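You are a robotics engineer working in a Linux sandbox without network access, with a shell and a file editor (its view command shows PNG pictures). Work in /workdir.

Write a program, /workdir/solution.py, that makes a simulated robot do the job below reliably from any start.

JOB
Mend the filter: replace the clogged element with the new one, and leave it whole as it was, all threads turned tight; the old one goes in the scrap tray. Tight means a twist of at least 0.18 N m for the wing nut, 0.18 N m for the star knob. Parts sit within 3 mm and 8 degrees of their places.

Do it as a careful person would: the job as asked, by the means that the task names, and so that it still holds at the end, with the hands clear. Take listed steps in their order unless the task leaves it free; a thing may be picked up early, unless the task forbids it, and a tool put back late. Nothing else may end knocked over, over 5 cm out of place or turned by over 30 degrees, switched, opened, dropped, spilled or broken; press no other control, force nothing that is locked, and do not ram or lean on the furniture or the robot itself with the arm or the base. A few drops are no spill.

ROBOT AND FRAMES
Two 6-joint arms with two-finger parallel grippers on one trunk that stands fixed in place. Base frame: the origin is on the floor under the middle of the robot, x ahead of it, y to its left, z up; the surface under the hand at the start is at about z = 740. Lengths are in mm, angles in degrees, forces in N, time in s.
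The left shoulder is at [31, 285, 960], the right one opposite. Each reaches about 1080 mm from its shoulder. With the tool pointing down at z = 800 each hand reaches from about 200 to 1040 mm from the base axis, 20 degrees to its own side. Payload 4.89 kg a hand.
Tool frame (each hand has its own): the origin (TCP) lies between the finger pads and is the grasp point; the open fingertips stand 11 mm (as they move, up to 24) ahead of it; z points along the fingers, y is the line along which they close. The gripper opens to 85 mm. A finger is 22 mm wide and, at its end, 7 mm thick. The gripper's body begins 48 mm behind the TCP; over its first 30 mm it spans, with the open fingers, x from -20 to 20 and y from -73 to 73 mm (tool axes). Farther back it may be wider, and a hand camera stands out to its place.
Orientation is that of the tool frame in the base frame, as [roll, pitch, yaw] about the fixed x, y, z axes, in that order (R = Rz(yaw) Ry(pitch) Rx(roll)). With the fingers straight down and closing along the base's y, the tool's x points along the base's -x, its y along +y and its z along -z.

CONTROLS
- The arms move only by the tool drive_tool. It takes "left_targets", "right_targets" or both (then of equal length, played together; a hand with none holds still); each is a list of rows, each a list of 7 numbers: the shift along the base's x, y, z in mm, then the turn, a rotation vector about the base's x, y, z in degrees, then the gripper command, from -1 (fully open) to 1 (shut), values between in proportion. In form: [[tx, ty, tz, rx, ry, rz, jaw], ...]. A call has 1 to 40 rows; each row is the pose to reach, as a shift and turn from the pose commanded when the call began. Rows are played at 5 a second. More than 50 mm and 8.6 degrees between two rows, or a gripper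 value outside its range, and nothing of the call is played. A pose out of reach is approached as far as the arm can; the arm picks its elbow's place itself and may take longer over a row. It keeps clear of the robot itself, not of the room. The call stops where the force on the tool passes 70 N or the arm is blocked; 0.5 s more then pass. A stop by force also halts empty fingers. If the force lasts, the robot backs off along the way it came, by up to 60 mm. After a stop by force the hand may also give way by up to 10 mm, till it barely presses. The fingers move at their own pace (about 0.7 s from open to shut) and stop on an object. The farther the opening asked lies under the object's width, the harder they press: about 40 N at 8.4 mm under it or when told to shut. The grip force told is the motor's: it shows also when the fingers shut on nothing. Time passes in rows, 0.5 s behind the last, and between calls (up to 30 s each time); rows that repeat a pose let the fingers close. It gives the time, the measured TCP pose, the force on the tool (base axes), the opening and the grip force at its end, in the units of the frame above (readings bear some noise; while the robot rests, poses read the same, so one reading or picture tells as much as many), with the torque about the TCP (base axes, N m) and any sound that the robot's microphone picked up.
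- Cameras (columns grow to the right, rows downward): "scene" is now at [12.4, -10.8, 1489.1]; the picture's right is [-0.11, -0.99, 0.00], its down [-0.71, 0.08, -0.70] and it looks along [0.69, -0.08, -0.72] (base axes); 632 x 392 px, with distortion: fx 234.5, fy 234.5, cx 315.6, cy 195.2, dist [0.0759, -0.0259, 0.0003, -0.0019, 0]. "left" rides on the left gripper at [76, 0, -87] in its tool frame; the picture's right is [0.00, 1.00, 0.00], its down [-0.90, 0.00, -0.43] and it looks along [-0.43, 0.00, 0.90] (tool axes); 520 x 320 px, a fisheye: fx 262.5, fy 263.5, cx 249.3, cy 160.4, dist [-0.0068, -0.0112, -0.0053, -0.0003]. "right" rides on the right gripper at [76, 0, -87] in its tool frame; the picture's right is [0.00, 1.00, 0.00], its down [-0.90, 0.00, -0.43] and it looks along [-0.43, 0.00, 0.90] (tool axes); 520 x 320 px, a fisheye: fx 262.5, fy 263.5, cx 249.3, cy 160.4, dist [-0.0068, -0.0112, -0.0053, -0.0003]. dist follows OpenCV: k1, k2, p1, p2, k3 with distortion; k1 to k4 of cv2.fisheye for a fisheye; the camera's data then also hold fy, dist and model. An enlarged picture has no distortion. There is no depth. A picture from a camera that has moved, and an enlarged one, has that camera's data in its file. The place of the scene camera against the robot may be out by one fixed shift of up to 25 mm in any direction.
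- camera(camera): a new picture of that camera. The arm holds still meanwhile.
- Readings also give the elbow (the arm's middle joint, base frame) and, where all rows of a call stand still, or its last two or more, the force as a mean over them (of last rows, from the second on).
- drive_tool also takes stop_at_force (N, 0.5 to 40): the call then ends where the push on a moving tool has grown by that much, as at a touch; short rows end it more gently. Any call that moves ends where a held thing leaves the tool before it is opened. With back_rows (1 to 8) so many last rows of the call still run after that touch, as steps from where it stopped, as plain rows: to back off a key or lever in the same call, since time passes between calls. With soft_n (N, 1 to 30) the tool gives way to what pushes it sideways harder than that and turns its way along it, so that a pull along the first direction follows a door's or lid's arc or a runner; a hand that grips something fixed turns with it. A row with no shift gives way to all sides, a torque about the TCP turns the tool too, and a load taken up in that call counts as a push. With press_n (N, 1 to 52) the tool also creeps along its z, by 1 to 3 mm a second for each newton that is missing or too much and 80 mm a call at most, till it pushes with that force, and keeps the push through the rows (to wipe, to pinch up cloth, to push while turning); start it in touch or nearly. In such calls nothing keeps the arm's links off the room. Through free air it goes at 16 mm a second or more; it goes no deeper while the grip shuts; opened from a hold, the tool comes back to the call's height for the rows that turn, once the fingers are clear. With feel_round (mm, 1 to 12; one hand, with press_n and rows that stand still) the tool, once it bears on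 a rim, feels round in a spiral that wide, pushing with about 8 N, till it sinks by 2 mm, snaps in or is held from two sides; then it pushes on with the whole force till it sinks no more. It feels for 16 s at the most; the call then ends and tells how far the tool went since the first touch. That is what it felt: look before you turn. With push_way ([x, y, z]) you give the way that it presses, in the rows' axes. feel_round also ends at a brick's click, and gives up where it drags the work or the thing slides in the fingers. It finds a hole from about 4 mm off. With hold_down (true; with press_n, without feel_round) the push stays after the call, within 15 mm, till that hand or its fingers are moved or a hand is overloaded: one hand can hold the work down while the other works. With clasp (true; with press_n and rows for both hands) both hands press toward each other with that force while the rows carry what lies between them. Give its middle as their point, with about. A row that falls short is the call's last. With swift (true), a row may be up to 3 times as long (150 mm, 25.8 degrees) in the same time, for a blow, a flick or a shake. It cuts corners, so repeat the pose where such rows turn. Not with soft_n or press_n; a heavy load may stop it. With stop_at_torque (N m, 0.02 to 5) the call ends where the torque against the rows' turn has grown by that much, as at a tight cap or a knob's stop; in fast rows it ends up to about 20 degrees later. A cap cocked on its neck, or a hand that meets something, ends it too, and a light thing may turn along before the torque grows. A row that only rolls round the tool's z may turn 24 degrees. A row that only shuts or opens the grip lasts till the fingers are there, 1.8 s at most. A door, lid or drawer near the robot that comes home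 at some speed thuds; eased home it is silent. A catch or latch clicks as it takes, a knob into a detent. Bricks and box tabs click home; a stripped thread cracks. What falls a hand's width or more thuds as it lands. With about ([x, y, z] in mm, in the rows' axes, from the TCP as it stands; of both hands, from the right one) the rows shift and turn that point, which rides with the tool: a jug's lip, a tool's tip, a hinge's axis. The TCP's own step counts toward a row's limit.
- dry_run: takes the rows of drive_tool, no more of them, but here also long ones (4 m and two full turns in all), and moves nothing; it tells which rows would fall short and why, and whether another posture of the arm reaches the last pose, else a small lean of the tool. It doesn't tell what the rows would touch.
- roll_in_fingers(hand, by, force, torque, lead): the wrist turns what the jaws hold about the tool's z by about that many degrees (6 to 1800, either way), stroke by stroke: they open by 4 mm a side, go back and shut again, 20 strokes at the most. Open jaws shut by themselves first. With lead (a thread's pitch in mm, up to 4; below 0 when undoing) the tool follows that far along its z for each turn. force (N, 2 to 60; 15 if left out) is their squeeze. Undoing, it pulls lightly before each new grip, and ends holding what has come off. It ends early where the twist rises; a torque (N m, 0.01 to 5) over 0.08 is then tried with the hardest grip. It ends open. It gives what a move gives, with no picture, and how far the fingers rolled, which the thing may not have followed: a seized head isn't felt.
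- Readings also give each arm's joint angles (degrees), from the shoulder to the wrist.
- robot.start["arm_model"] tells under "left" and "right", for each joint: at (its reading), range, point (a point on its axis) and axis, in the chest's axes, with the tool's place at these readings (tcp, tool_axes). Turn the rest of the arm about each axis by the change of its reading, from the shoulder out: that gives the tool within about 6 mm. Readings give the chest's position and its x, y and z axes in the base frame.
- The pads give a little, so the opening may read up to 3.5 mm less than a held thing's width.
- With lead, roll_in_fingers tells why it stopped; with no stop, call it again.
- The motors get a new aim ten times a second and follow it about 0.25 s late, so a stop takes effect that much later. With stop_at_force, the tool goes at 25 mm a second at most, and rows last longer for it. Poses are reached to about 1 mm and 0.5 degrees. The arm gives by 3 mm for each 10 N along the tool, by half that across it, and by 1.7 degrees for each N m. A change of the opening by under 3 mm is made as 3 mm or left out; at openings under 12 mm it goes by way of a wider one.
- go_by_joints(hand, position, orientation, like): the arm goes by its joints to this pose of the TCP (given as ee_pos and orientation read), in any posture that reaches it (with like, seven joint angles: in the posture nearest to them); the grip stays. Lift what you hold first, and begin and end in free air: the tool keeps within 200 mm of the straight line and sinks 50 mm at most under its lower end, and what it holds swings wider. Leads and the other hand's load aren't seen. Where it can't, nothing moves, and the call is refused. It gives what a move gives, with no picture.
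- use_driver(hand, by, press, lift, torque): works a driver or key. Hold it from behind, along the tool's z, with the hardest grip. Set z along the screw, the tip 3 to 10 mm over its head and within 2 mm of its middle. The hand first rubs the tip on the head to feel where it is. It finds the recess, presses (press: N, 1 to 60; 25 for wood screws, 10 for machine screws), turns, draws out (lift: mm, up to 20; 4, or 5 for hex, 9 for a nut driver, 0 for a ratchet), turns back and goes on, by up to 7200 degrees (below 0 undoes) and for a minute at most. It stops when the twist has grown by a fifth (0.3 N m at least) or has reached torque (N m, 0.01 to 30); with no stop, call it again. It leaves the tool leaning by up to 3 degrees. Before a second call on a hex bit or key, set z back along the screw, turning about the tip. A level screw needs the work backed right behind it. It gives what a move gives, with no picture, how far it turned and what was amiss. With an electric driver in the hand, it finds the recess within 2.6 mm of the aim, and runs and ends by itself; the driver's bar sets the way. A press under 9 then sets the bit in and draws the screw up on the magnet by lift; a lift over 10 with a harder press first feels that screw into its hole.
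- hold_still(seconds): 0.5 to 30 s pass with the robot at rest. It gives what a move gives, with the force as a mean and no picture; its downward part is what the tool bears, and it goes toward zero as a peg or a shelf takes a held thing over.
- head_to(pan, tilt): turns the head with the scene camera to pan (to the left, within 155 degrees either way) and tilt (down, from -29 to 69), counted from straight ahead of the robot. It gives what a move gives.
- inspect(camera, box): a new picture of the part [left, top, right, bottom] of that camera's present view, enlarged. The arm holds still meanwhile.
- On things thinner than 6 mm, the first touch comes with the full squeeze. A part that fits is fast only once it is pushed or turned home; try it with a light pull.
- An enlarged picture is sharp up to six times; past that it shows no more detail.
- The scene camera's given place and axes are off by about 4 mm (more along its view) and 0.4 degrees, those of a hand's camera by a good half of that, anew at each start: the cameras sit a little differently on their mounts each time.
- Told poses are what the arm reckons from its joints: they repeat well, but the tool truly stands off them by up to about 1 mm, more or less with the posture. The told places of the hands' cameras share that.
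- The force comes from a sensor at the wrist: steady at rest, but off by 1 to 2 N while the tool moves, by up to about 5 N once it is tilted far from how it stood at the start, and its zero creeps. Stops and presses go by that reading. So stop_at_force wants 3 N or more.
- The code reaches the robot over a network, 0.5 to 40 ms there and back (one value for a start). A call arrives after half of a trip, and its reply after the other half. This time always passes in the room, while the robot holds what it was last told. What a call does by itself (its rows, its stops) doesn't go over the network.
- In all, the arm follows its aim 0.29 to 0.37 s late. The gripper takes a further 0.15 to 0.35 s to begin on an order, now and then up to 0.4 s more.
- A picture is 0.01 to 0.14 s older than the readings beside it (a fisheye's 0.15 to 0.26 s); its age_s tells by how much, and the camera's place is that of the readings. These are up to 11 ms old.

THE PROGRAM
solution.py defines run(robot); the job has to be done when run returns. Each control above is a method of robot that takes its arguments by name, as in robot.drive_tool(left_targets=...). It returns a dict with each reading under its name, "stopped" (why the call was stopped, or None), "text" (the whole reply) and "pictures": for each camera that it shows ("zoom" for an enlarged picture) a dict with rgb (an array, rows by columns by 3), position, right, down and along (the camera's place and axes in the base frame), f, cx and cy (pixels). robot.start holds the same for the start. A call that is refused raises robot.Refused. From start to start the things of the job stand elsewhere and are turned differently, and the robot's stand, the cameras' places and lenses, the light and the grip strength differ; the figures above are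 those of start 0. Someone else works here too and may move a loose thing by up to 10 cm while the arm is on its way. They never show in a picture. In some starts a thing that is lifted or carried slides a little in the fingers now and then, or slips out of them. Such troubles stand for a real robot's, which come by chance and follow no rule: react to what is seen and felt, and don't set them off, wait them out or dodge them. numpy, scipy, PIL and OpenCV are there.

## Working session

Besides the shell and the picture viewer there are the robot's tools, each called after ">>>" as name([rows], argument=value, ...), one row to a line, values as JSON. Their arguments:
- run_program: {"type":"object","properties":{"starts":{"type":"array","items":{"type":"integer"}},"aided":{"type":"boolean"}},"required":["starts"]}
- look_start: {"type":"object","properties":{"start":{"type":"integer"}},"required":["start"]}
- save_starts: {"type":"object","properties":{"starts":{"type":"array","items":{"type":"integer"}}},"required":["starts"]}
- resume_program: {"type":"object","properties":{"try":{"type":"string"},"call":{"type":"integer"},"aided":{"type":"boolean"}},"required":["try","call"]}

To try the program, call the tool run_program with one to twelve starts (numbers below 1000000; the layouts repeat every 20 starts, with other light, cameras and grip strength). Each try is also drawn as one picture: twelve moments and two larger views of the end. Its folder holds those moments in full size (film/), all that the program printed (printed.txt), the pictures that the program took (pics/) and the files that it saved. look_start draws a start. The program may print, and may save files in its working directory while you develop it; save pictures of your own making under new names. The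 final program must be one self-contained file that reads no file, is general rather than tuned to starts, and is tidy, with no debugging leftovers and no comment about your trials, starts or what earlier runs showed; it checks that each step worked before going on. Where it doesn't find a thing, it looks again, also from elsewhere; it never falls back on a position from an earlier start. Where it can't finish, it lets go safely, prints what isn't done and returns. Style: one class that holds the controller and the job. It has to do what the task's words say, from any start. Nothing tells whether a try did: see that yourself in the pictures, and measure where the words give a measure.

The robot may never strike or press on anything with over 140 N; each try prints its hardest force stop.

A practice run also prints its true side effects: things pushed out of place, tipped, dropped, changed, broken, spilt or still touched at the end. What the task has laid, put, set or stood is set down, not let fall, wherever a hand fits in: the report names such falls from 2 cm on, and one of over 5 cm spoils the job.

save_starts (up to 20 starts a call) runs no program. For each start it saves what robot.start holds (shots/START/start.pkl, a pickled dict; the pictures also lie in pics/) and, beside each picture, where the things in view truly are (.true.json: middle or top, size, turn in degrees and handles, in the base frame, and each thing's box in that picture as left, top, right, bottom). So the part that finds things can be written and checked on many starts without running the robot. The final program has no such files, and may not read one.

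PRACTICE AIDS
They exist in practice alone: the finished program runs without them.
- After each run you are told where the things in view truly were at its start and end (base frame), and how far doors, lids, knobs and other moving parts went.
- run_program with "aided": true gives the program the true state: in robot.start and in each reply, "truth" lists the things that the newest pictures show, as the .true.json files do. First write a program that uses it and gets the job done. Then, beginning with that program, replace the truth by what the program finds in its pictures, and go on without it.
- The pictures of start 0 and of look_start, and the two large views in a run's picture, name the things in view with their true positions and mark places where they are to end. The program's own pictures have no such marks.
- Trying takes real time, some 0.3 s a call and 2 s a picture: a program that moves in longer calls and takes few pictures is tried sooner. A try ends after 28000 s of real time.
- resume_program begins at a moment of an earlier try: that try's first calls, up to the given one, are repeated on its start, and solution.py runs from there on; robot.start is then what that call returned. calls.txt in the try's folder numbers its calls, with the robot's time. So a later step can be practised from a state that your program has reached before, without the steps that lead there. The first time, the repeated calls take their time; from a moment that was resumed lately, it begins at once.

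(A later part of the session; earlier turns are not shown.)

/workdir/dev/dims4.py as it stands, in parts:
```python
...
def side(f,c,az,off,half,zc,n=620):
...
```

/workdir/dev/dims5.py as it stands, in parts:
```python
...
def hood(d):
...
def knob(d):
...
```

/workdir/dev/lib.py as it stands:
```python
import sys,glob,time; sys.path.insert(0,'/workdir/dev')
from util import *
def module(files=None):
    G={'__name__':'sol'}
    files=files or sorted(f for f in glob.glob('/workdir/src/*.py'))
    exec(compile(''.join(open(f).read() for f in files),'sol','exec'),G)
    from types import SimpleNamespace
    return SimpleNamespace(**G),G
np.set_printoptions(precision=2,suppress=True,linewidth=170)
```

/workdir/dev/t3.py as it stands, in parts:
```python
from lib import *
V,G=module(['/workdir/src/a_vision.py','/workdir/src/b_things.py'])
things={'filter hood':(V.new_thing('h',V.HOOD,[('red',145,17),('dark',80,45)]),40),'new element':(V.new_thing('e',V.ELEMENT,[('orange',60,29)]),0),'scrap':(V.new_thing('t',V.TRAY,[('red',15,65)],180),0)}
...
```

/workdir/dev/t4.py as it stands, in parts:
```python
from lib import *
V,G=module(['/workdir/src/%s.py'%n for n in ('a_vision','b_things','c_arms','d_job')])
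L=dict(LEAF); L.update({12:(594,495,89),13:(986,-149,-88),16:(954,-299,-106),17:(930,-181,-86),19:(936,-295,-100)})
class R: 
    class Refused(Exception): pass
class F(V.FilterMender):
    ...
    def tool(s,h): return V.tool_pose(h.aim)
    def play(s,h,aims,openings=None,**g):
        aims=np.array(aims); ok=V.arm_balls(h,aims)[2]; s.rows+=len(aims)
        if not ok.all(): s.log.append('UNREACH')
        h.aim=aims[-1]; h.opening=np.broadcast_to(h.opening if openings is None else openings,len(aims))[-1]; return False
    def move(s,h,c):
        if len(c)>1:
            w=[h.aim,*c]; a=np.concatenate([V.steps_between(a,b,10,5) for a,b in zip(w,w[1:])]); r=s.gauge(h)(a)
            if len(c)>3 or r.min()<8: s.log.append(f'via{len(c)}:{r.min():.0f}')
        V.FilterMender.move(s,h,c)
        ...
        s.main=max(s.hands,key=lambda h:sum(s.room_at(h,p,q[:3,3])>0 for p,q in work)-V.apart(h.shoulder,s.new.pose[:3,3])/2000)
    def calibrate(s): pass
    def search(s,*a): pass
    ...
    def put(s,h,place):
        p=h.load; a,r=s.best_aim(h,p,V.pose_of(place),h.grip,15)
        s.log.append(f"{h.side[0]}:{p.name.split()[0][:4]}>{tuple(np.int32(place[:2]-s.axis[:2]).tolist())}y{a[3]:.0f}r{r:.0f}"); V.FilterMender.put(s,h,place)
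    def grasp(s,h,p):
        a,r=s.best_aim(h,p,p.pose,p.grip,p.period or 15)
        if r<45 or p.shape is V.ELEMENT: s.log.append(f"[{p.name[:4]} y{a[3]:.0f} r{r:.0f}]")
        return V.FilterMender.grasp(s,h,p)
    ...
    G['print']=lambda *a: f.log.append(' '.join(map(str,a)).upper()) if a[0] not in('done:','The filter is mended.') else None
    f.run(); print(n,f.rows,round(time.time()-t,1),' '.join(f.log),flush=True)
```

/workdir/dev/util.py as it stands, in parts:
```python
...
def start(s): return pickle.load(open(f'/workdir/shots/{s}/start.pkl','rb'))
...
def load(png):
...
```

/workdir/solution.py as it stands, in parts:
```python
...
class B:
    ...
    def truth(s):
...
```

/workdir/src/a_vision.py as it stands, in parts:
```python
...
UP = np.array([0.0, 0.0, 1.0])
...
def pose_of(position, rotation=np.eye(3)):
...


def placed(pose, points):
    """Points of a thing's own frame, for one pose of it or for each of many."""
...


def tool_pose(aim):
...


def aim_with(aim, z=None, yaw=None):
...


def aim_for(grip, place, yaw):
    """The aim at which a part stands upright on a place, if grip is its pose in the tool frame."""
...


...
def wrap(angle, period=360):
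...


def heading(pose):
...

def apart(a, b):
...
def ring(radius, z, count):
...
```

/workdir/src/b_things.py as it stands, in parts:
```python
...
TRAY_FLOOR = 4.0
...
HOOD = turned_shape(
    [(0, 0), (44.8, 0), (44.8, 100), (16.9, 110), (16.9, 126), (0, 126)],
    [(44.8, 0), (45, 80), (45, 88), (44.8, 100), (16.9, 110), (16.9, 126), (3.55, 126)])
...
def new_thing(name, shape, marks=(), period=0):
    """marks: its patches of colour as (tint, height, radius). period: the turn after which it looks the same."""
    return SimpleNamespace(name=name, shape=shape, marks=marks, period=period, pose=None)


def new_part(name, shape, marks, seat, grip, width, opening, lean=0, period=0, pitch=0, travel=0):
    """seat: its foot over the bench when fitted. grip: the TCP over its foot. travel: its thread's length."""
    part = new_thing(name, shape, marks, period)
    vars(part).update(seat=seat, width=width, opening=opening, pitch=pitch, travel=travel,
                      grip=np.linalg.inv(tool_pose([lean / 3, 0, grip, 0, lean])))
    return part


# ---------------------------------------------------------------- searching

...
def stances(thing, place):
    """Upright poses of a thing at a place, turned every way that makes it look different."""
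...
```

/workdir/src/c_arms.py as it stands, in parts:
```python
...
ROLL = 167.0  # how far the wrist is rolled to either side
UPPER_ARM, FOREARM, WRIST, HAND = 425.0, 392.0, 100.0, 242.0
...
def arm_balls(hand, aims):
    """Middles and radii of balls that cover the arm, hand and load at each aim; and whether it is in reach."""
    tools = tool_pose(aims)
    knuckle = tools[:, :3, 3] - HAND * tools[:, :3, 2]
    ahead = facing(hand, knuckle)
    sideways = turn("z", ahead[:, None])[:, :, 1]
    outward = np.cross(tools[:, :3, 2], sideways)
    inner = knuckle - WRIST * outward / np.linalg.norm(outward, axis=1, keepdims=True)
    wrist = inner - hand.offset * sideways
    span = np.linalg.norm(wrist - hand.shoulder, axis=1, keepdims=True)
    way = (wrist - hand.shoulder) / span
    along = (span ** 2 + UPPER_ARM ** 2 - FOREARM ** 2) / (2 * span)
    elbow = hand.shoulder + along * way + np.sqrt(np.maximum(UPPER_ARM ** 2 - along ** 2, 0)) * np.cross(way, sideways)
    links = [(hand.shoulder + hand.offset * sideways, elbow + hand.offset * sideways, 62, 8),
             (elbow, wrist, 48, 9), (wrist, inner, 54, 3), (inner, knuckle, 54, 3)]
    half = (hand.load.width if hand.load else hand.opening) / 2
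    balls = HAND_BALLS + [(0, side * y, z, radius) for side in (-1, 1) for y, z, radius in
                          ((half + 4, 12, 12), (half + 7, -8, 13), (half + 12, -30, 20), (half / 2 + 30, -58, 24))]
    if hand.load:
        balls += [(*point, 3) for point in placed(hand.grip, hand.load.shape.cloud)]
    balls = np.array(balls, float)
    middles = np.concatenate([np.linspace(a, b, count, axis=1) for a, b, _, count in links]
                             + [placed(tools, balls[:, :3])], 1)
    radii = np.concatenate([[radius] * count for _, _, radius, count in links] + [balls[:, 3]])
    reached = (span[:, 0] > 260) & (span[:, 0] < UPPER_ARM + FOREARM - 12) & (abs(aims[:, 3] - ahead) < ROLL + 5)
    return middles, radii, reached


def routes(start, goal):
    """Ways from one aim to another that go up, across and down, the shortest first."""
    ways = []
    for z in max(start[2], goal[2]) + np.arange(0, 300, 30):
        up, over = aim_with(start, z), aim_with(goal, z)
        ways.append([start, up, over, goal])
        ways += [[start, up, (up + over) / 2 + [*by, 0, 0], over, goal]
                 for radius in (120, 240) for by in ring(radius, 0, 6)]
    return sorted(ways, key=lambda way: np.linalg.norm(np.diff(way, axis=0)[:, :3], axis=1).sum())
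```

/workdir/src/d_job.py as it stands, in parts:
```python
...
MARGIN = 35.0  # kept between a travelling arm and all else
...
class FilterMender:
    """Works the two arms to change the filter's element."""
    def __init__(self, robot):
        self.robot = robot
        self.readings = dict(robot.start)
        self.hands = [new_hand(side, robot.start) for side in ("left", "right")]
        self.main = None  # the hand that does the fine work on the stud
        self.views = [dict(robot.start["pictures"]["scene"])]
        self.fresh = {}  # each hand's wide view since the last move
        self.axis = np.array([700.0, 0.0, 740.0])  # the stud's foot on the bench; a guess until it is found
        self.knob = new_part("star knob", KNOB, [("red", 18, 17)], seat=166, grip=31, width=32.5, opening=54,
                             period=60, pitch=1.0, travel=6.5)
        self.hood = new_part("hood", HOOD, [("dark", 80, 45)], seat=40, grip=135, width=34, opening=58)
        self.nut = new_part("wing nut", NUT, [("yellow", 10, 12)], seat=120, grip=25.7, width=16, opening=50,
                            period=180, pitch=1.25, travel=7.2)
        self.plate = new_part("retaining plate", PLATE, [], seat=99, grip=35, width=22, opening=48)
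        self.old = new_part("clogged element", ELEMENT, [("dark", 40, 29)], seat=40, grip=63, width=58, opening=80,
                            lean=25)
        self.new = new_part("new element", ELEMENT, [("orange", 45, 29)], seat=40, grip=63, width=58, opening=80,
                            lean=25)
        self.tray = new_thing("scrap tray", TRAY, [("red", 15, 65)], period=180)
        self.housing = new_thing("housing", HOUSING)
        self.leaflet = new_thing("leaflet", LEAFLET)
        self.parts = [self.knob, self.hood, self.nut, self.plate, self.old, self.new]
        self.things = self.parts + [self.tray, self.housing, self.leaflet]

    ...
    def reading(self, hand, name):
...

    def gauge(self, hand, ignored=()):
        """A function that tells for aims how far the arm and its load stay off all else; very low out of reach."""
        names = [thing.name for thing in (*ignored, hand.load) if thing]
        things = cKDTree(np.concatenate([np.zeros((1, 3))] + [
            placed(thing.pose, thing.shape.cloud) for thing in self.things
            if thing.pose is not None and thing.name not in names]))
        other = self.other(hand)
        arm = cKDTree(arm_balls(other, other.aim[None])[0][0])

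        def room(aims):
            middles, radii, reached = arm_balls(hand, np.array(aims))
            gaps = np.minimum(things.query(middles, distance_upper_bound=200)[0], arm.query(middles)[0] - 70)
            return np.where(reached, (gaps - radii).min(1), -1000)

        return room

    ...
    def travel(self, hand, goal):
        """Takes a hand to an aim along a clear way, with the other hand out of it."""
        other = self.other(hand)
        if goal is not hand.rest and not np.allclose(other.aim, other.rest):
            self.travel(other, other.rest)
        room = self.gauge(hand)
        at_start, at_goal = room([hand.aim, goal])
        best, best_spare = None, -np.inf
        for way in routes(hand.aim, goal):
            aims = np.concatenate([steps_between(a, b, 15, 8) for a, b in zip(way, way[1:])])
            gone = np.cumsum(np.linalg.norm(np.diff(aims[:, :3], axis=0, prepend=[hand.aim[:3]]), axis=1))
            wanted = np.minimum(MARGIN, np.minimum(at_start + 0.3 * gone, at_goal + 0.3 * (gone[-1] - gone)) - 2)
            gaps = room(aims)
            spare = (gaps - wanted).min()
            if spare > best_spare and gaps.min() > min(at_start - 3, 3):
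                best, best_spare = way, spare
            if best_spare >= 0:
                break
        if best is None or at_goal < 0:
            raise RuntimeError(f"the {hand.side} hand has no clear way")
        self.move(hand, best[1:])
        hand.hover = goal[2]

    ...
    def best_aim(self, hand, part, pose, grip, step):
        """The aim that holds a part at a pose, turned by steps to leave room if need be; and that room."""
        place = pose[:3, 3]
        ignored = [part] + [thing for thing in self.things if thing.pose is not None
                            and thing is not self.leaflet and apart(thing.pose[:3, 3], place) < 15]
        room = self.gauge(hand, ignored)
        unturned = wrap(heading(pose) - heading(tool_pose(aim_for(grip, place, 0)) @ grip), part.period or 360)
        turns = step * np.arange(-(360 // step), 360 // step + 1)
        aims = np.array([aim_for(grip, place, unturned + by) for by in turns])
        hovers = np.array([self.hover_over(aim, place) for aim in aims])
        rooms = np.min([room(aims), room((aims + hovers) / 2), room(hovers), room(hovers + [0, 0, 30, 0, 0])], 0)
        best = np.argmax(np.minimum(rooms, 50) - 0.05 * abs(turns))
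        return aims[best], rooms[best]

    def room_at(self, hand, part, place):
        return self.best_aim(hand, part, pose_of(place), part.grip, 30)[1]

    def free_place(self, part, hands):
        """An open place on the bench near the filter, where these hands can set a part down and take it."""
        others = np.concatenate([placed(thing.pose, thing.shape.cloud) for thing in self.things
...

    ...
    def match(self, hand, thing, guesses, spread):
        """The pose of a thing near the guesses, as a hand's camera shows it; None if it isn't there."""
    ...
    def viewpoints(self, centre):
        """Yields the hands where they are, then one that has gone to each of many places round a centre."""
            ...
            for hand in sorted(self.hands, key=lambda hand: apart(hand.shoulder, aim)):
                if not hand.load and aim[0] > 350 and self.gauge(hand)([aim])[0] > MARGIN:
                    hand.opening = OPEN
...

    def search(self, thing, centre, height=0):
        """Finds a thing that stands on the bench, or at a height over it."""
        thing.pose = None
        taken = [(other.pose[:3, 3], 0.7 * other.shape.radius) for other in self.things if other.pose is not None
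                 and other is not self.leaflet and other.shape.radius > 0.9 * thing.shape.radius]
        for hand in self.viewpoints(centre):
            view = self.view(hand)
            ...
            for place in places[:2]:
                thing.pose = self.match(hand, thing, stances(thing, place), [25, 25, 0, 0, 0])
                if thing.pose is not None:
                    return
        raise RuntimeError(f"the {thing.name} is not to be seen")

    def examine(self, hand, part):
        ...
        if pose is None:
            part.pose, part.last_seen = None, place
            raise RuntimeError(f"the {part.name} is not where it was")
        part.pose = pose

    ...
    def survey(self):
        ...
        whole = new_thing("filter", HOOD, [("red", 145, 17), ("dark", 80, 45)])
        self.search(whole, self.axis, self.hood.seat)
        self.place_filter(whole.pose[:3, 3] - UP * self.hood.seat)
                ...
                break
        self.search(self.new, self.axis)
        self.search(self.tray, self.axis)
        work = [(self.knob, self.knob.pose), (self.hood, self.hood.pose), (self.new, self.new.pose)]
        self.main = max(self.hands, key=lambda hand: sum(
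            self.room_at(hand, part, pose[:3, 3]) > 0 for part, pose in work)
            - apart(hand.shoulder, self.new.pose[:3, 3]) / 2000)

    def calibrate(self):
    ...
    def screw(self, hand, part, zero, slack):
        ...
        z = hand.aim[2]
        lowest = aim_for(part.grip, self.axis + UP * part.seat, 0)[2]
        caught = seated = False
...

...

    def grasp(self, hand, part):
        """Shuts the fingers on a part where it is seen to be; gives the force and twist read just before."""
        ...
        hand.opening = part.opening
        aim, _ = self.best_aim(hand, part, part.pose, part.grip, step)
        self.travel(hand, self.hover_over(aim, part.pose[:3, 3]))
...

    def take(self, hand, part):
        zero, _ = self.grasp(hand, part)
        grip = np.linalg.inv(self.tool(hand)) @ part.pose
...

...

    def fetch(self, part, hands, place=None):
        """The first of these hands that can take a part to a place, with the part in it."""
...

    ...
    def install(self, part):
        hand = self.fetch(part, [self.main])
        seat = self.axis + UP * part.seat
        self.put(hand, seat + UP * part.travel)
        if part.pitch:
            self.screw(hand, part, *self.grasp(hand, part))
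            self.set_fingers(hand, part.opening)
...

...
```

```bash
cd /workdir && python3 - <<'E'
import re
def sub(f,a,b,n=1):
    s=open(f).read(); assert s.count(a)>=1,(f,a); open(f,'w').write(s.replace(a,b) if n==0 else s.replace(a,b,n))
C='src/c_arms.py'; D='src/d_job.py'; B='src/b_things.py'
sub(C,'''"""Middles and radii of balls that cover the arm, hand and load at each aim; and whether it is in reach."""''','''"""Middles and radii of balls that cover the arm, hand and load at each aim, and the reach left to spare."""''')
sub(C,'''    reached = (span[:, 0] > 260) & (span[:, 0] < UPPER_ARM + FOREARM - 12) & (abs(aims[:, 3] - ahead) < ROLL + 5)
    return middles, radii, reached
''','''    spare = np.min([UPPER_ARM + FOREARM - 8 - span[:, 0], span[:, 0] - 230, 5 * (174 - abs(aims[:, 3] - ahead))], 0)
    return middles, radii, spare
''')
s=open(C).read(); i=s.index('def routes'); s=s[:i]+'''def routes(start, goal):
    """Ways from one aim to another that go up, across and down; short and level ones first."""
    ways, top = [], max(start[2], goal[2])
    for lift, (z0, z1) in itertools.product(range(0, 300, 30), [(top, top), (start[2], goal[2])]):
        up, over = aim_with(start, z0 + lift), aim_with(goal, z1 + lift)
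        for by in [0 * UP, *ring(120, 0, 6), *ring(240, 0, 6)]:
            bend = [(up + over) / 2 + [*by, 0, 0]] if by.any() else []
            ways.append((2 * lift + 2 * np.linalg.norm(by) + 70 * (z0 != z1), [start, up, *bend, over, goal]))
    return [way for _, way in sorted(ways, key=lambda entry: entry[0])]
'''
open(C,'w').write(s)
sub(B,'period=period, pose=None)','period=period, pose=None, lost=False)')
sub(D,'''"""A function that tells for aims how far the arm and its load stay off all else; very low out of reach."""''','''"""A function that tells for aims how far the arm and its load stay off all else and the end of reach."""''')
sub(D,'middles, radii, reached = arm_balls','middles, radii, spare = arm_balls')
sub(D,'return np.where(reached, (gaps - radii).min(1), -1000)','return np.minimum((gaps - radii).min(1), spare)')
sub(D,'''        thing.pose = None
        taken = [(other.pose[:3, 3], 0.7 * other.shape.radius) for other in self.things if other.pose is not None
                 and other is not self.leaflet and other.shape.radius > 0.9 * thing.shape.radius]
        for hand in self.viewpoints(centre):''','''        taken = [(other.pose[:3, 3], 0.7 * other.shape.radius) for other in self.things if other.pose is not None
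                 and other.name not in (thing.name, "leaflet") and other.shape.radius > 0.9 * thing.shape.radius]
        for hand in self.viewpoints(self.axis if thing.pose is None else thing.pose[:3, 3]):''')
sub(D,'def search(self, thing, centre, height=0):','def search(self, thing, height=0):')
sub(D,'''                thing.pose = self.match(hand, thing, stances(thing, place), [25, 25, 0, 0, 0])
                if thing.pose is not None:
                    return''','''                pose = self.match(hand, thing, stances(thing, place), [25, 25, 0, 0, 0])
                if pose is not None:
                    thing.pose, thing.lost = pose, False
                    return''')
sub(D,'''            part.pose, part.last_seen = None, place
''','''            part.lost = True
''')
sub(D,'self.search(whole, self.axis, self.hood.seat)','self.search(whole, self.hood.seat)')
sub(D,'self.search(self.new, self.axis)','self.search(self.new)')
sub(D,'self.search(self.tray, self.axis)','self.search(self.tray)')
s=open(D).read(); i=s.index('    def fetch('); j=s.index('        seat = self.axis + UP * part.seat\n')
s=s[:i]+'''    def fetch(self, hand, part):
        """Gets a part into a hand; the other hand brings it nearer if need be."""
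        other = self.other(hand)
        if part.lost:
            self.search(part)
        if not (hand.load or other.load) and self.room_at(hand, part, part.pose[:3, 3]) < 2:
            self.take(other, part)
        if other.load:
            self.put(other, self.free_place(part, self.hands))
        if not hand.load:
            self.take(hand, part)

    # ------------------------------------------------------------ the steps

    def remove(self, part):
        self.fetch(self.main, part)
        self.put(self.main, self.free_place(part, [self.main]))

    def scrap(self, part):
        self.search(self.tray)
        place = self.tray.pose[:3, 3] + UP * TRAY_FLOOR

        def fitness(hand):
            room = self.room_at(hand, part, place)
            return room > 2, hand.load is part, min(room, self.room_at(hand, part, part.pose[:3, 3]), 50)

        hand = max(self.main, self.other(self.main), key=fitness)
        self.fetch(hand, part)
        self.put(hand, place)
        self.search(self.tray)
        if apart(self.tray.pose[:3, 3], part.pose[:3, 3]) > 55:
            raise RuntimeError(f"the {part.name} is not in the tray")

    def install(self, part):
        hand = self.main
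        self.fetch(hand, part)
'''+s[j:]
s=s.replace('''        work = [(self.knob, self.knob.pose), (self.hood, self.hood.pose), (self.new, self.new.pose)]
        self.main = max(self.hands, key=lambda hand: sum(
            self.room_at(hand, part, pose[:3, 3]) > 0 for part, pose in work)
            - apart(hand.shoulder, self.new.pose[:3, 3]) / 2000)
''','''        self.main = max(self.hands, key=self.fitness)

    def fitness(self, hand):
        """How well a hand is placed to work on the filter, and then to get the new element."""
        at_filter, at_new = (self.room_at(hand, part, part.pose[:3, 3]) for part in (self.hood, self.new))
        return at_filter > 5, at_new > 5, min(at_filter, at_new)
''')
s=s.replace('''        def fitness(hand):
            room''','''        def merit(hand):
            room''').replace('self.other(self.main), key=fitness)','self.other(self.main), key=merit)')
open(D,'w').write(s)
T='dev/t4.py'
s=open(T).read()
s=s.replace("ok=V.arm_balls(h,aims)[2];","ok=V.arm_balls(h,aims)[2]>0;")
i=s.index("        work=["); j=s.index("    def calibrate")
s=s[:i]+"        s.main=max(s.hands,key=s.fitness); s.log.append(str([int(s.fitness(h)[2]) for h in s.hands]))\n"+s[j:]
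s=s.replace("' '.join(f.log)","' '.join(f.log)[:330]").replace("class R:","G['ATTEMPTS']=1\nclass R:")
open(T,'w').write(s)
E
cd dev && python3 t4.py
```

```text
0 839 2.7 [15, 42] r:star>(-128, 153)y0r72 r:hood>(-226, 39)y0r84 r:wing>(-100, -173)y0r70 r:reta>(147, 176)y0r56 [clog y0 r76] r:clog>(80, 360)y-90r66 [new  y-75 r45] via4:42 r:new>(0, 0)y-75r145 r:reta>(0, 0)y0r143 r:wing>(0, 0)y0r158 r:hood>(0, 0)y0r137 r:star>(0, 0)y0r199
1 841 2.9 [23, 61] r:star>(-153, 128)y0r76 r:hood>(-230, 0)y0r83 r:wing>(-128, -153)y0r73 r:reta>(-34, 196)y0r55 [clog y0 r83] r:clog>(80, 360)y-105r50 [new  y-75 r57] via4:39 r:new>(0, 0)y-75r134 r:reta>(0, 0)y0r142 r:wing>(0, 0)y0r157 r:hood>(0, 0)y0r122 r:star>(0, 0)y0r177
2 849 3.7 [15, 2] l:star>(-68, 187)y0r66 l:hood>(-216, -78)y0r83 l:wing>(-187, 68)y15r51 l:reta>(-115, -199)y0r57 [clog y45 r62] l:clog>(80, 360)y45r61 [new  y120 r35] via4:41 l:new>(0, 0)y120r126 via4:23 l:reta>(0, 0)y0r115 [wing y15 r45] l:wing>(0, 0)y0r117 l:hood>(0, 0)y0r68 l:star>(0, 0)y0r95
3 839 7.7 [38, 71] r:star>(-173, 99)y0r79 r:hood>(-115, -199)y0r83 r:wing>(-196, -34)y0r80 r:reta>(-78, 216)y0r72 [clog y0 r61] r:clog>(80, 360)y-120r23 [new  y-30 r50] via4:28 r:new>(0, 0)y-30r105 r:reta>(0, 0)y0r155 r:wing>(0, 0)y0r169 r:hood>(0, 0)y0r124 r:star>(0, 0)y0r153
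4 856 22.0 [5, -21] [star y0 r33] l:star>(-187, -68)y0r28 [hood y0 r5] l:hood>(39, 226)y0r80 via4:12 l:wing>(-100, -173)y0r62 l:reta>(-109, 130)y-30r40 [clog y75 r62] l:clog>(-80, -360)y105r14 [new  y90 r51] via4:19 l:new>(0, 0)y90r92 [reta y-30 r40] l:reta>(0, 0)y-15r48 l:wing>(0, 0)y0r50 l:hood>(0, 0)y0r5 via4:12 [star y0 r28] l:star>(0,
5 862 2.9 [-36, 64] r:star>(-200, 0)y0r79 r:hood>(-176, -147)y0r83 r:wing>(68, -187)y0r65 r:reta>(-176, 147)y0r95 [clog y45 r33] l:clog>(80, 360)y30r95 [new  y0 r95] r:new>(0, 0)y-45r74 r:reta>(0, 0)y0r110 r:wing>(0, 0)y0r112 r:hood>(0, 0)y0r64 r:star>(0, 0)y0r91
6 435 7.8 [33, 64] r:star>(-200, 0)y0r79 r:hood>(-115, -199)y0r83 r:wing>(-153, 128)y0r77 r:reta>(-34, 196)y0r45 [clog y-45 r74] r:clog>(147, 176)y-120r22 via4:28 [clog y-15 r-84] via4:32 TROUBLE: THE LEFT HAND HAS NO CLEAR WAY NOT DONE: PUT THE CLOGGED ELEMENT IN THE TRAY; FIT THE NEW ELEMENT; FIT THE RETAINING PLATE; FIT THE WING NUT; F
7 853 3.3 [2, 81] r:star>(-153, 128)y0r76 r:hood>(-230, 0)y0r83 r:wing>(68, -187)y-15r52 r:reta>(-176, -147)y0r56 [clog y0 r59] r:clog>(80, 360)y-120r59 [new  y0 r87] via4:47 r:new>(0, 0)y0r59 r:reta>(0, 0)y0r142 r:wing>(0, 0)y0r157 r:hood>(0, 0)y0r130 r:star>(0, 0)y0r160
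8 849 3.0 [-20, 72] r:star>(-128, 153)y0r72 r:hood>(-226, 39)y0r84 r:wing>(34, -196)y0r64 r:reta>(-115, -199)y0r70 [clog y0 r101] r:clog>(80, 360)y-90r66 [new  y0 r80] via4:49 r:new>(0, 0)y0r101 r:reta>(0, 0)y0r143 r:wing>(0, 0)y0r158 r:hood>(0, 0)y0r137 r:star>(0, 0)y0r199
9 882 29.8 [5, -44] [star y0 r33] l:star>(-153, -128)y0r32 [hood y0 r5] l:hood>(-226, -39)y60r44 via4:12 l:wing>(128, 153)y0r24 via4:10 l:reta>(-34, 196)y30r50 [clog y-90 r53] r:clog>(-80, -360)y-90r193 [new  y45 r51] l:new>(0, 0)y75r62 l:reta>(0, 0)y0r48 [wing y0 r24] l:wing>(0, 0)y0r50 via4:13 [hood y60 r45] l:hood>(0, 0)y0r5 via4:12 [st
10 941 11.8 [-10, 98] r:star>(0, -200)y0r64 r:hood>(-216, 78)y0r83 r:wing>(-187, -68)y-15r51 r:reta>(-114, 199)y0r57 [clog y-15 r58] r:clog>(147, 176)y-90r34 via4:30 [clog y15 r-84] via4:39 l:clog>(80, 360)y0r127 [new  y0 r104] r:new>(0, 0)y-15r58 r:reta>(0, 0)y0r147 [wing y-15 r45] r:wing>(0, 0)y0r149 r:hood>(0, 0)y0r99 r:star>(0, 0)y0r127
11 875 4.3 [-45, 98] r:star>(-196, 34)y0r80 r:hood>(-199, -114)y0r83 r:wing>(-128, 153)y0r73 r:reta>(34, -196)y0r49 [clog y60 r53] l:clog>(80, 360)y0r127 [new  y0 r79] r:new>(0, 0)y-15r58 r:reta>(0, 0)y0r127 r:wing>(0, 0)y0r149 r:hood>(0, 0)y0r91 r:star>(0, 0)y0r127
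12 877 31.2 [16, -137] [star y0 r44] l:star>(-153, -128)y0r39 [hood y0 r16] l:hood>(0, 230)y0r83 via4:16 l:wing>(-34, -196)y0r50 l:reta>(85, 147)y105r36 [clog y90 r81] l:clog>(-80, -360)y90r58 [new  y-30 r34] l:new>(0, 0)y-120r76 [reta y105 r34] via4:36 l:reta>(0, 0)y-0r59 [wing y0 r38] l:wing>(0, 0)y0r62 l:hood>(0, 0)y0r16 via4:12 [star y0
13 917 9.9 [19, 27] r:star>(-196, -34)y0r80 [hood y0 r28] r:hood>(-78, -216)y0r83 r:wing>(-173, 99)y0r80 r:reta>(-78, 216)y0r27 [clog y-60 r64] via4:32 r:clog>(68, 187)y-135r27 [clog y-30 r-84] l:clog>(80, 360)y-45r62 [new  y-60 r34] r:new>(0, 0)y-60r64 [reta y0 r27] via4:32 r:reta>(0, 0)y0r72 r:wing>(0, 0)y0r74 r:hood>(0, 0)y0r28 r:star>(
14 105 0.9 [-15, -84] [star y0 r11] l:star>(-128, -153)y0r68 via4:23 [hood y0 r-85] TROUBLE: THE RIGHT HAND HAS NO CLEAR WAY NOT DONE: TAKE THE HOOD OFF; TAKE THE WING NUT OFF; TAKE THE RETAINING PLATE OFF; PUT THE CLOGGED ELEMENT IN THE TRAY; FIT THE NEW ELEMENT; FIT THE RETAINING PLATE; FIT THE WING NUT; FIT THE HOOD; FIT THE STAR KNOB
15 843 3.2 [5, 33] r:star>(-128, 153)y0r72 r:hood>(-226, 39)y0r84 r:wing>(-100, -173)y0r70 r:reta>(147, 176)y0r55 [clog y0 r66] r:clog>(80, 360)y-90r66 [new  y-75 r35] r:new>(0, 0)y-75r75 r:reta>(0, 0)y0r99 r:wing>(0, 0)y0r129 r:hood>(0, 0)y0r59 r:star>(0, 0)y0r162
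16 885 2.2 [-5, 10] [star y0 r12] r:star>(0, -200)y0r64 r:hood>(-216, 78)y0r83 r:wing>(-187, -68)y-15r51 r:reta>(147, -176)y0r86 [clog y45 r56] l:clog>(80, 360)y0r127 [new  y15 r50] r:new>(0, 0)y-15r58 r:reta>(0, 0)y0r147 [wing y-15 r45] r:wing>(0, 0)y0r149 r:hood>(0, 0)y0r99 r:star>(0, 0)y0r127
17 971 5.0 [-29, 58] r:star>(-68, -187)y0r56 r:hood>(-216, 78)y0r83 r:wing>(-187, -68)y-15r51 r:reta>(-115, 199)y0r57 [clog y-45 r65] r:clog>(68, 187)y165r46 via4:30 [clog y-90 r-84] l:clog>(80, 360)y-60r61 [new  y0 r58] r:new>(0, 0)y-45r65 r:reta>(0, 0)y0r118 [wing y-15 r45] r:wing>(0, 0)y0r121 r:hood>(0, 0)y0r73 r:star>(0, 0)y0r100
18 103 0.7 [-15, -84] [star y0 r12] l:star>(-173, -99)y0r47 [hood y0 r-84] TROUBLE: THE RIGHT HAND HAS NO CLEAR WAY NOT DONE: TAKE THE HOOD OFF; TAKE THE WING NUT OFF; TAKE THE RETAINING PLATE OFF; PUT THE CLOGGED ELEMENT IN THE TRAY; FIT THE NEW ELEMENT; FIT THE RETAINING PLATE; FIT THE WING NUT; FIT THE HOOD; FIT THE STAR KNOB
19 860 2.1 [20, 49] r:star>(-200, 0)y0r79 r:hood>(-39, -226)y0r84 r:wing>(-153, -128)y0r61 r:reta>(-176, 147)y0r95 [clog y45 r33] l:clog>(80, 360)y30r95 [new  y0 r69] r:new>(0, 0)y-45r74 r:reta>(0, 0)y0r110 r:wing>(0, 0)y0r112 r:hood>(0, 0)y0r64 r:star>(0, 0)y0r91
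```

```bash
cd /workdir && cat > dev/ed.py <<'E'
def sub(f,a,b,n=1):
    f='/workdir/src/'+f if '/' not in f else f
    s=open(f).read(); assert s.count(a)>=1,(f,a); assert n==0 or s.count(a)==1,('many',a); open(f,'w').write(s.replace(a,b))
def cut(f,a,b,new):
    f='/workdir/src/'+f if '/' not in f else f
    s=open(f).read(); i=s.index(a); j=s.index(b,i) if b else len(s); open(f,'w').write(s[:i]+new+s[j:])
A,B,C,D='a_vision.py','b_things.py','c_arms.py','d_job.py'
E
cd dev && python3 - <<'E'
from ed import *
cut(B,'def new_part','# ---------------------------------------------------------------- searching','''def new_part(name, shape, marks, seat, grip, width, opening, leans=(0,), period=0, pitch=0, travel=0):
    """seat: its foot over the bench when fitted. grip: the TCP over its foot. travel: its thread's length."""
    part = new_thing(name, shape, marks, period)
    grips = [np.linalg.inv(tool_pose([lean / 3, 0, grip, 0, lean])) for lean in leans]
    vars(part).update(seat=seat, grips=grips, width=width, opening=opening, pitch=pitch, travel=travel)
    return part


''')
cut(D,'        self.hood = new_part','        self.nut =','''        self.hood = new_part("hood", HOOD, [("dark", 80, 45)], seat=40, grip=135.5, width=34, opening=58,
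                             leans=(0, -12))
''')
sub(D,'lean=25)','leans=(25, -25))',0)
cut(D,'    def gauge(','        def room(aims)','''    def gauge(self, hand, other_aim, ignored=()):
        """A function that tells for aims how far the arm and its load stay off all else and the end of reach."""
        names = [thing.name for thing in (*ignored, hand.load) if thing]
        things = cKDTree(np.concatenate([np.zeros((1, 3))] + [
            placed(thing.pose, thing.shape.cloud) for thing in self.things
            if thing.pose is not None and thing.name not in names]))
        arm = cKDTree(arm_balls(self.other(hand), other_aim[None])[0][0])

''')
sub(D,'room = self.gauge(hand)\n','room = self.gauge(hand, other.aim)\n')
sub(D,'room = self.gauge(hand, ignored)','room = self.gauge(hand, self.other(hand).rest, ignored)')
sub(D,'self.gauge(hand)([aim])[0] > MARGIN','self.gauge(hand, self.other(hand).rest)([aim])[0] > MARGIN')
sub(D,', room(hovers), room(hovers + [0, 0, 30, 0, 0])], 0)',', room(hovers)], 0)')
sub(D,'if best_spare >= 0:','if best_spare > -3:')
sub(D,'gone[-1] - gone)) - 2)','gone[-1] - gone)))')
cut(D,'    def room_at(','    def free_place','''    def best_grip(self, hand, part, *places):
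        """The way to hold a part that leaves a hand enough room at all these places, and that room."""
        rooms = [min(self.best_aim(hand, part, pose_of(place), grip, 30)[1] for place in places)
                 for grip in ([hand.grip] if hand.load is part else part.grips)]
        best = np.argmax(np.minimum(rooms, 40))
        return part.grips[best], rooms[best]

    def room_at(self, hand, part, *places):
        return self.best_grip(hand, part, *places)[1]

''')
sub(D,'''        at_filter, at_new = (self.room_at(hand, part, part.pose[:3, 3]) for part in (self.hood, self.new))
        return at_filter > 5, at_new > 5, min(at_filter, at_new)''','''        at_filter = self.room_at(hand, self.knob, self.knob.pose[:3, 3])
        at_new = self.room_at(hand, self.new, self.new.pose[:3, 3], self.old.pose[:3, 3])
        return at_filter > 15, at_new > 15, at_filter''')
sub(D,'aim_for(part.grip, self.axis','aim_for(part.grips[0], self.axis')
sub(D,'def grasp(self, hand, part):','def grasp(self, hand, part, grip):')
sub(D,'part.pose, part.grip, step)','part.pose, grip, step)',0)
sub(D,'''    def take(self, hand, part):
        zero, _ = self.grasp(hand, part)''','''    def take(self, hand, part, *places):
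        """Lifts a part clear, held so that it can be put on these places."""
        zero, _ = self.grasp(hand, part, self.best_grip(hand, part, part.pose[:3, 3], *places)[0])''')
sub(D,'def fetch(self, hand, part):','def fetch(self, hand, part, *places):')
sub(D,'self.room_at(hand, part, part.pose[:3, 3]) < 2:','self.room_at(hand, part, part.pose[:3, 3], *places) < 2:')
sub(D,'            self.take(hand, part)\n','            self.take(hand, part, *places)\n')
sub(D,'''            room = self.room_at(hand, part, place)
            return room > 2, hand.load is part, min(room, self.room_at(hand, part, part.pose[:3, 3]), 50)
''','''            return (self.room_at(hand, part, place) > 2, hand.load is part,
                    min(self.room_at(hand, part, place, part.pose[:3, 3]), 40))
''')
sub(D,'''        self.fetch(hand, part)
        self.put(hand, place)''','''        self.fetch(hand, part, place)
        self.put(hand, place)''')
sub(D,'''        hand = self.main
        self.fetch(hand, part)
        seat = self.axis + UP * part.seat
''','''        hand, seat = self.main, self.axis + UP * part.seat
        self.fetch(hand, part, seat)
''')
sub(D,'*self.grasp(hand, part))','*self.grasp(hand, part, part.grips[0]))')
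T='/workdir/dev/t4.py'
sub(T,'r=s.gauge(h)(a)','r=s.gauge(h,s.other(h).aim)(a)')
sub(T,'def grasp(s,h,p):','def grasp(s,h,p,g):'); sub(T,'p.pose,p.grip,p.period','p.pose,g,p.period'); sub(T,'grasp(s,h,p)','grasp(s,h,p,g)')
sub(T,'''f"[{p.name[:4]} y{a[3]:.0f} r{r:.0f}]"''','''f"[{p.name[:3]} y{a[3]:.0f}L{a[4]:.0f} r{r:.0f}]"''')
sub(T,"y{a[3]:.0f}r{r:.0f}\"); V","y{a[3]:.0f}r{min(r,99):.0f}\".replace('>(0, 0)','').replace('y0r','r')); V")
E
python3 t4.py
```

```text
0 840 3.6 [76, 126] r:star>(-128, 153)r72 r:hood>(-226, 39)r84 r:wing>(-100, -173)r70 r:reta>(147, 176)r61 [clo y0L25 r76] r:clog>(80, 360)y-90r71 [new y-75L25 r45] via4:42 r:newy-75r99 r:retar99 r:wingr99 r:hoodr99 r:starr99
1 839 3.5 [107, 134] r:star>(-153, 128)r76 r:hood>(-230, 0)r83 r:wing>(-128, -153)r73 r:reta>(-34, 196)r55 [clo y0L25 r93] r:clog>(80, 360)y-105r55 [new y-75L25 r57] via4:39 r:newy-75r99 r:retar99 r:wingr99 r:hoodr99 r:starr99
2 831 3.5 [111, 41] l:star>(-68, 187)r66 l:hood>(-216, -78)r83 l:wing>(-187, 68)y15r51 l:reta>(-115, -199)r57 [clo y45L25 r74] l:clog>(80, 360)y45r69 [new y-45L-25 r45] l:newy-45r99 l:retar99 [win y15L-0 r45] l:wingr99 l:hoodr83 l:starr99
3 856 3.4 [137, 147] r:star>(-173, 99)r79 r:hood>(-115, -199)r83 r:wing>(-196, -34)r80 r:reta>(-78, 216)r72 [clo y15L25 r66] l:clog>(80, 360)y15r99 [new y0L25 r49] r:newy-30r99 r:retar99 r:wingr99 r:hoodr99 r:starr99
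4 888 4.5 [44, 16] [sta y0L-0 r45] l:star>(-187, -68)r28 l:hood>(39, 226)r80 l:wing>(-100, -173)r62 l:reta>(-109, 130)y-30r40 [clo y-75L25 r52] r:clog>(-80, -360)y-75r99 [new y75L25 r55] l:newy90r99 [ret y-30L-0 r40] l:retay-15r58 l:wingr60 l:hoodr71 [sta y0L-0 r28] l:starr42 [sta y0L-0 r42]
5 835 3.8 [127, 106] l:star>(-34, 196)r65 l:hood>(-216, -78)r83 l:wing>(-187, 68)y15r51 l:reta>(100, 173)r71 [clo y30L25 r72] l:clog>(80, 360)y30r99 [new y60L25 r48] via4:32 l:newy60r99 l:retar99 [win y15L-0 r45] l:wingr99 l:hoodr99 l:starr99
6 831 3.7 [127, 106] l:star>(-34, 196)r65 l:hood>(-216, -78)r83 l:wing>(-187, 68)y15r51 l:reta>(-115, -199)r57 [clo y30L25 r72] l:clog>(80, 360)y30r99 [new y-30L-25 r40] l:newy-30r99 l:retar99 [win y15L-0 r45] l:wingr99 l:hoodr99 l:starr99
7 848 4.1 [42, 177] r:star>(-153, 128)r76 r:hood>(-230, 0)r83 r:wing>(68, -187)y-15r52 r:reta>(-176, -147)r56 [clo y0L25 r72] r:clog>(80, 360)y-105r51 [new y0L25 r87] via4:48 r:newr72 r:retar99 r:wingr99 r:hoodr99 r:starr99
8 850 3.9 [76, 217] r:star>(-128, 153)r72 r:hood>(-226, 39)r84 r:wing>(34, -196)r64 r:reta>(-115, -199)r70 [clo y0L25 r115] r:clog>(80, 360)y-90r71 [new y0L25 r80] via4:49 r:newr99 r:retar99 r:wingr99 r:hoodr99 r:starr99
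9 866 6.1 [44, 15] [sta y0L-0 r45] l:star>(-153, -128)r32 l:hood>(147, 176)y-15r51 l:wing>(-34, 196)y30r54 l:reta>(-68, -187)r38 via4:23 [clo y-75L25 r52] r:clog>(-80, -360)y-75r99 [new y60L25 r58] l:newy75r73 [ret y0L-0 r37] l:retar58 via4:14 l:wingr60 via4:35 l:hoodr71 [sta y0L-0 r32] l:starr42 [sta y0L-0 r42]
10 859 3.6 [165, 143] r:star>(0, -200)r64 r:hood>(-216, 78)r83 r:wing>(-187, -68)y-15r51 r:reta>(-114, 199)r57 [clo y0L25 r69] l:clog>(80, 360)r99 [new y0L25 r104] r:newr50 r:retar99 [win y-15L-0 r45] r:wingr99 r:hoodr99 r:starr99
11 846 3.6 [165, 143] l:star>(-187, -68)r82 l:hood>(-114, 199)r83 l:wing>(100, 173)r65 l:reta>(-216, 78)r63 [clo y0L25 r69] l:clog>(80, 360)r99 [new y30L25 r66] via4:38 l:newy30r99 l:retar99 l:wingr99 l:hoodr91 l:starr99
12 862 3.6 [56, -104] l:star>(-153, -128)r39 l:hood>(0, 230)r83 l:wing>(-34, -196)r52 l:reta>(85, 147)y105r36 [clo y75L25 r60] l:clog>(-80, -360)y90r63 [new y-30L25 r34] l:newy-105r57 [ret y105L-0 r34] via4:39 l:retay-0r70 [win y0L-0 r38] l:wingr72 l:hoodr87 [sta y0L-0 r39] l:starr54
13 840 3.4 [88, 68] l:star>(-200, 0)r79 l:hood>(-115, 199)r83 l:wing>(-153, -128)r77 l:reta>(100, 173)r69 [clo y45L25 r58] l:clog>(80, 360)y45r74 [new y105L25 r30] l:newy105r99 l:retar99 l:wingr99 l:hoodr61 l:starr86
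14 934 16.3 [22, -49] [sta y0L-0 r23] l:star>(-128, -153)r68 l:hood>(115, 199)r48 via4:22 [win y0L-0 r39] l:wing>(-130, 109)y-75r48 [ret y0L-0 r36] via4:34 l:reta>(-159, -58)y30r37 [clo y-120L25 r59] r:clog>(-80, -360)y-120r99 [new y-90L25 r51] l:newy-135r71 [ret y45L-0 r29] via4:55 l:retay15r36 [win y-75L-0 r44] via4:33 l:wingr38 [win y0L-
15 844 2.7 [76, 121] r:star>(-128, 153)r72 r:hood>(-226, 39)r84 r:wing>(-100, -173)r70 r:reta>(147, 176)r61 [clo y0L25 r66] r:clog>(80, 360)y-90r71 [new y-75L25 r35] r:newy-75r75 r:retar99 r:wingr99 r:hoodr59 r:starr99
16 855 2.3 [165, 143] r:star>(0, -200)r64 r:hood>(-216, 78)r83 r:wing>(-187, -68)y-15r51 r:reta>(147, -176)r86 [clo y0L25 r69] l:clog>(80, 360)r99 [new y15L25 r50] r:newr50 r:retar99 [win y-15L-0 r45] r:wingr99 r:hoodr99 r:starr99
17 854 3.4 [35, 115] r:star>(-68, -187)r56 r:hood>(-216, 78)r83 r:wing>(-187, -68)y-15r51 r:reta>(-115, 199)r57 [clo y60L25 r50] l:clog>(80, 360)y60r99 [new y0L25 r58] r:newy-30r50 r:retar99 [win y-15L-0 r45] r:wingr99 r:hoodr74 r:starr99
18 895 35.0 [23, -49] [sta y0L-0 r23] l:star>(-173, -99)r47 l:hood>(128, 153)y-15r28 via4:19 [win y0L-0 r39] via4:26 l:wing>(-68, -187)r33 via4:10 [ret y0L-0 r36] via4:31 l:reta>(-100, 173)y15r38 [clo y-120L25 r59] r:clog>(-80, -360)y-120r99 [new y90L25 r53] l:newy105r87 [ret y15L-0 r38] l:retar36 [win y0L-0 r33] via4:31 l:wingr38 via4:13 [
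19 851 12.8 [127, 106] l:star>(-34, 196)r65 l:hood>(-216, -78)r83 l:wing>(-187, 68)y15r51 l:reta>(-115, -199)r57 [clo y30L25 r72] l:clog>(80, 360)y30r99 [new y120L25 r26] via4:25 l:newy120r99 l:retar99 [win y15L-0 r45] l:wingr99 l:hoodr99 l:starr99
```

```bash
cd /workdir/dev && python3 - <<'E'
from ed import *
sub(D,'return at_filter > 15, at_new > 15, at_filter','return at_filter > 15, at_new > 15, min(at_filter, 2 * at_new)')
E
cat > /workdir/dev/harness.py <<'E'


# ======================= practice logging =======================
import pickle, base64, zlib, traceback, time as _time
np.set_printoptions(precision=2, suppress=True, linewidth=200)
RESUME = None
EXTRA = None
class Proxy:
    def __init__(s, r, n=0): s._r=r; s.n=n; s.truth={}; s.t=0; s.start=r.start; s.Refused=r.Refused; s._see(r.start)
    def _see(s, rep):
        s.t=rep.get('time_s', s.t)
        for t in rep.get('truth') or []: s.truth[t['name']]=dict(t, at=s.n)
    def __getattr__(s, name):
        f=getattr(s._r, name)
        def call(**k):
            s.n+=1; rep=f(**k); s._see(rep)
            extra=[l for l in rep['text'].split('\n') if not l.startswith(('left','right','chest','head pan','time_s','stopped','truth','stops so far'))]
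            if name=='drive_tool' and extra: P('   NOTE', str(extra)[:200])
            if rep.get('stopped') and 'asked' not in rep['stopped']: P('   STOP', rep['stopped'][:150])
            return rep
        return call
PX=None; FITS=[]
def P(*a): print(f'[{PX.n} {PX.t:.0f}]', *a)
_fit=fit; LAST=[]
def fit(pic, shape, guesses, spread, axes=np.eye(3)):
    r=_fit(pic, shape, guesses, spread, axes); LAST.append(round(float(r[1]),2))
    FITS.append(dict(call=PX.n, shape=[k for k,v in globals().items() if v is shape][0], guesses=guesses, spread=spread, axes=axes, pose=r[0], score=r[1],
                     pic={k:v for k,v in pic.items() if isinstance(k,str) and k not in('rgb','tints')}, truth=dict(PX.truth)))
    return r
NAMES={'hood':'filter hood','filter':'filter hood','scrap tray':'scrap'}
def err(thing, pose):
    t=PX.truth.get(NAMES.get(thing.name, thing.name))
    if t is None or pose is None: return ''
    if 'centre' not in t: return f"err {pose[:2,3]-t['top'][:2]}"
    return f"err {placed(pose, UP*t['size'][2]/2)-t['centre']} tilt {t['tilt']}" + (f" dyaw {wrap(heading(pose)-t['yaw'],thing.period):.0f}" if thing.period else '') + ('' if t['at']==PX.n else ' (old)')
class Dev(FilterMender):
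    def st(s, h): return f"z {s.reading(h,'ee_pos')[2]} yaw {h.aim[3]:.0f} F {s.reading(h,'force')} Tz {s.reading(h,'wrist_torque')[2]} w {s.reading(h,'width')} g {s.reading(h,'grasp_force')}"
    def match(s, hand, thing, guesses, spread):
        LAST.clear(); pose=FilterMender.match(s, hand, thing, guesses, spread)
        P('  match', hand.side[0], thing.name, LAST, 'NONE '+str(guesses[0][:3,3]) if pose is None else f'{pose[:3,3]} {heading(pose):.0f}', err(thing, pose)); return pose
    def check_grip(s, hand):
        LAST.clear(); g0=hand.grip; ok=FilterMender.check_grip(s, hand); g=hand.grip
        P('  grip', hand.load.name, LAST, ok, 'moved', g[:3,3]-g0[:3,3], f'lean {aim_for(g,0*UP,0)[4]:.1f} foot', (s.tool(hand)@g)[:3,3], err(hand.load, s.tool(hand)@g)); return ok
    def touch_down(s, hand, z, beyond):
        r=FilterMender.touch_down(s, hand, z, beyond); P('  touch', r, f'{hand.aim[2]-z:+.1f}', s.st(hand)); return r
    def grasp(s, hand, part, grip):
        r=FilterMender.grasp(s, hand, part, grip); P('  grasp', hand.side[0], part.name, hand.aim, s.st(hand)); return r
    def is_caught(s, hand, z, zero):
        r=FilterMender.is_caught(s, hand, z, zero); s.trace.append(f"{s.reading(hand,'force')[2]-zero:.0f}N"); return r
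    def play(s, hand, aims, openings=None, **guard):
        y=hand.aim[3]; r=FilterMender.play(s, hand, aims, openings, **guard)
        if getattr(s,'screwing',0) and hand.aim[3]<y-1: s.trace.append(f"{'*' if r else ''}{y-hand.aim[3]:.0f}d:{s.reading(hand,'wrist_torque')[2]:.2f}")
        return r
    def unscrew(s, *a):
        s.trace=[]
        try: FilterMender.unscrew(s, *a)
        finally: P('  unscrew', ' '.join(s.trace))
    def screw(s, *a):
        s.trace=[]; s.screwing=1
        try: FilterMender.screw(s, *a)
        finally: s.screwing=0; P('  screw', ' '.join(s.trace), s.st(a[0]))
    def survey(s):
        FilterMender.survey(s); L=s.leaflet.pose
        P('  main', s.main.side, 'leaflet', None if L is None else (L[:2,3], round(heading(L))))
    def calibrate(s):
        FilterMender.calibrate(s); m=s.main.mount; e=s.main.lens['position']
        P('  axis', s.axis, 'mount', placed(m,e)-e, Rotation.from_matrix(m[:3,:3]).as_rotvec(degrees=True))
    def persist(s, action, *args):
        s.count=getattr(s,'count',-1)+1
        if RESUME and s.count<s.skip: return True
        d={k:v for k,v in vars(s).items() if k not in('robot','views','fresh','readings')}
        shapes={id(v):k for k,v in globals().items() if isinstance(v,SimpleNamespace)}
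        import copy; 
        things=[dict(vars(t),shape=None) for t in s.things]
        hands=[dict(vars(h),load=None,lens=dict(h.lens,rgb=h.lens['rgb'].shape)) for h in s.hands]
        pickle.dump(dict(things=things,hands=hands,axis=s.axis,main=s.main and s.main.side,skip=s.count,call=PX.n),open(f'state_{PX.n}.pkl','wb'))
        P('STEP', action.__name__, *[a.name for a in args])
        try: return FilterMender.persist(s, action, *args)
        finally: pickle.dump(FITS, open('fits.pkl','wb'))
def run(robot):
    global PX
    if RESUME:
        d=pickle.loads(zlib.decompress(base64.b64decode(RESUME))); PX=Proxy(robot,d['call'])
        hands=[SimpleNamespace(**h) for h in d['hands']]
        for h in hands: h.lens['rgb']=np.zeros(h.lens['rgb'],np.uint8)
        it=iter(hands); globals()['new_hand']=lambda *a: next(it)
        PX.start=dict(robot.hold_still(seconds=0.5),pictures={'scene':{}}); PX.n+=1
        m=Dev(PX); m.skip=d['skip']; m.axis=d['axis']; m.main=next((h for h in hands if h.side==d['main']),None)
        for t,v in zip(m.things,d['things']): t.pose,t.lost=v['pose'],v['lost']
    else:
        PX=Proxy(robot); m=Dev(PX)
    if EXTRA: EXTRA(m)
    else: m.run()
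    P('END')
E
cat > /workdir/dev/build.py <<'E'
import sys,glob,zlib,base64
"""build.py clean | dev [state.pkl|-] [extra.py]"""
s=''.join(open(f).read() for f in sorted(glob.glob('/workdir/src/*.py')))
if sys.argv[1]!='clean':
    h=open('/workdir/dev/harness.py').read()
    if len(sys.argv)>2 and sys.argv[2]!='-': h=h.replace('RESUME = None','RESUME = %r'%base64.b64encode(zlib.compress(open(sys.argv[2],'rb').read())).decode())
    if len(sys.argv)>3: h+=open(sys.argv[3]).read()
    s+=h
compile(s,'solution.py','exec'); open('/workdir/solution.py','w').write(s); print(len(s.split('\n')),'lines')
E
cd /workdir && python3 dev/build.py dev && df -h . | tail -1
```

```text
1126 lines
/dev/vda        252G  1.6G   80G   2% /
```

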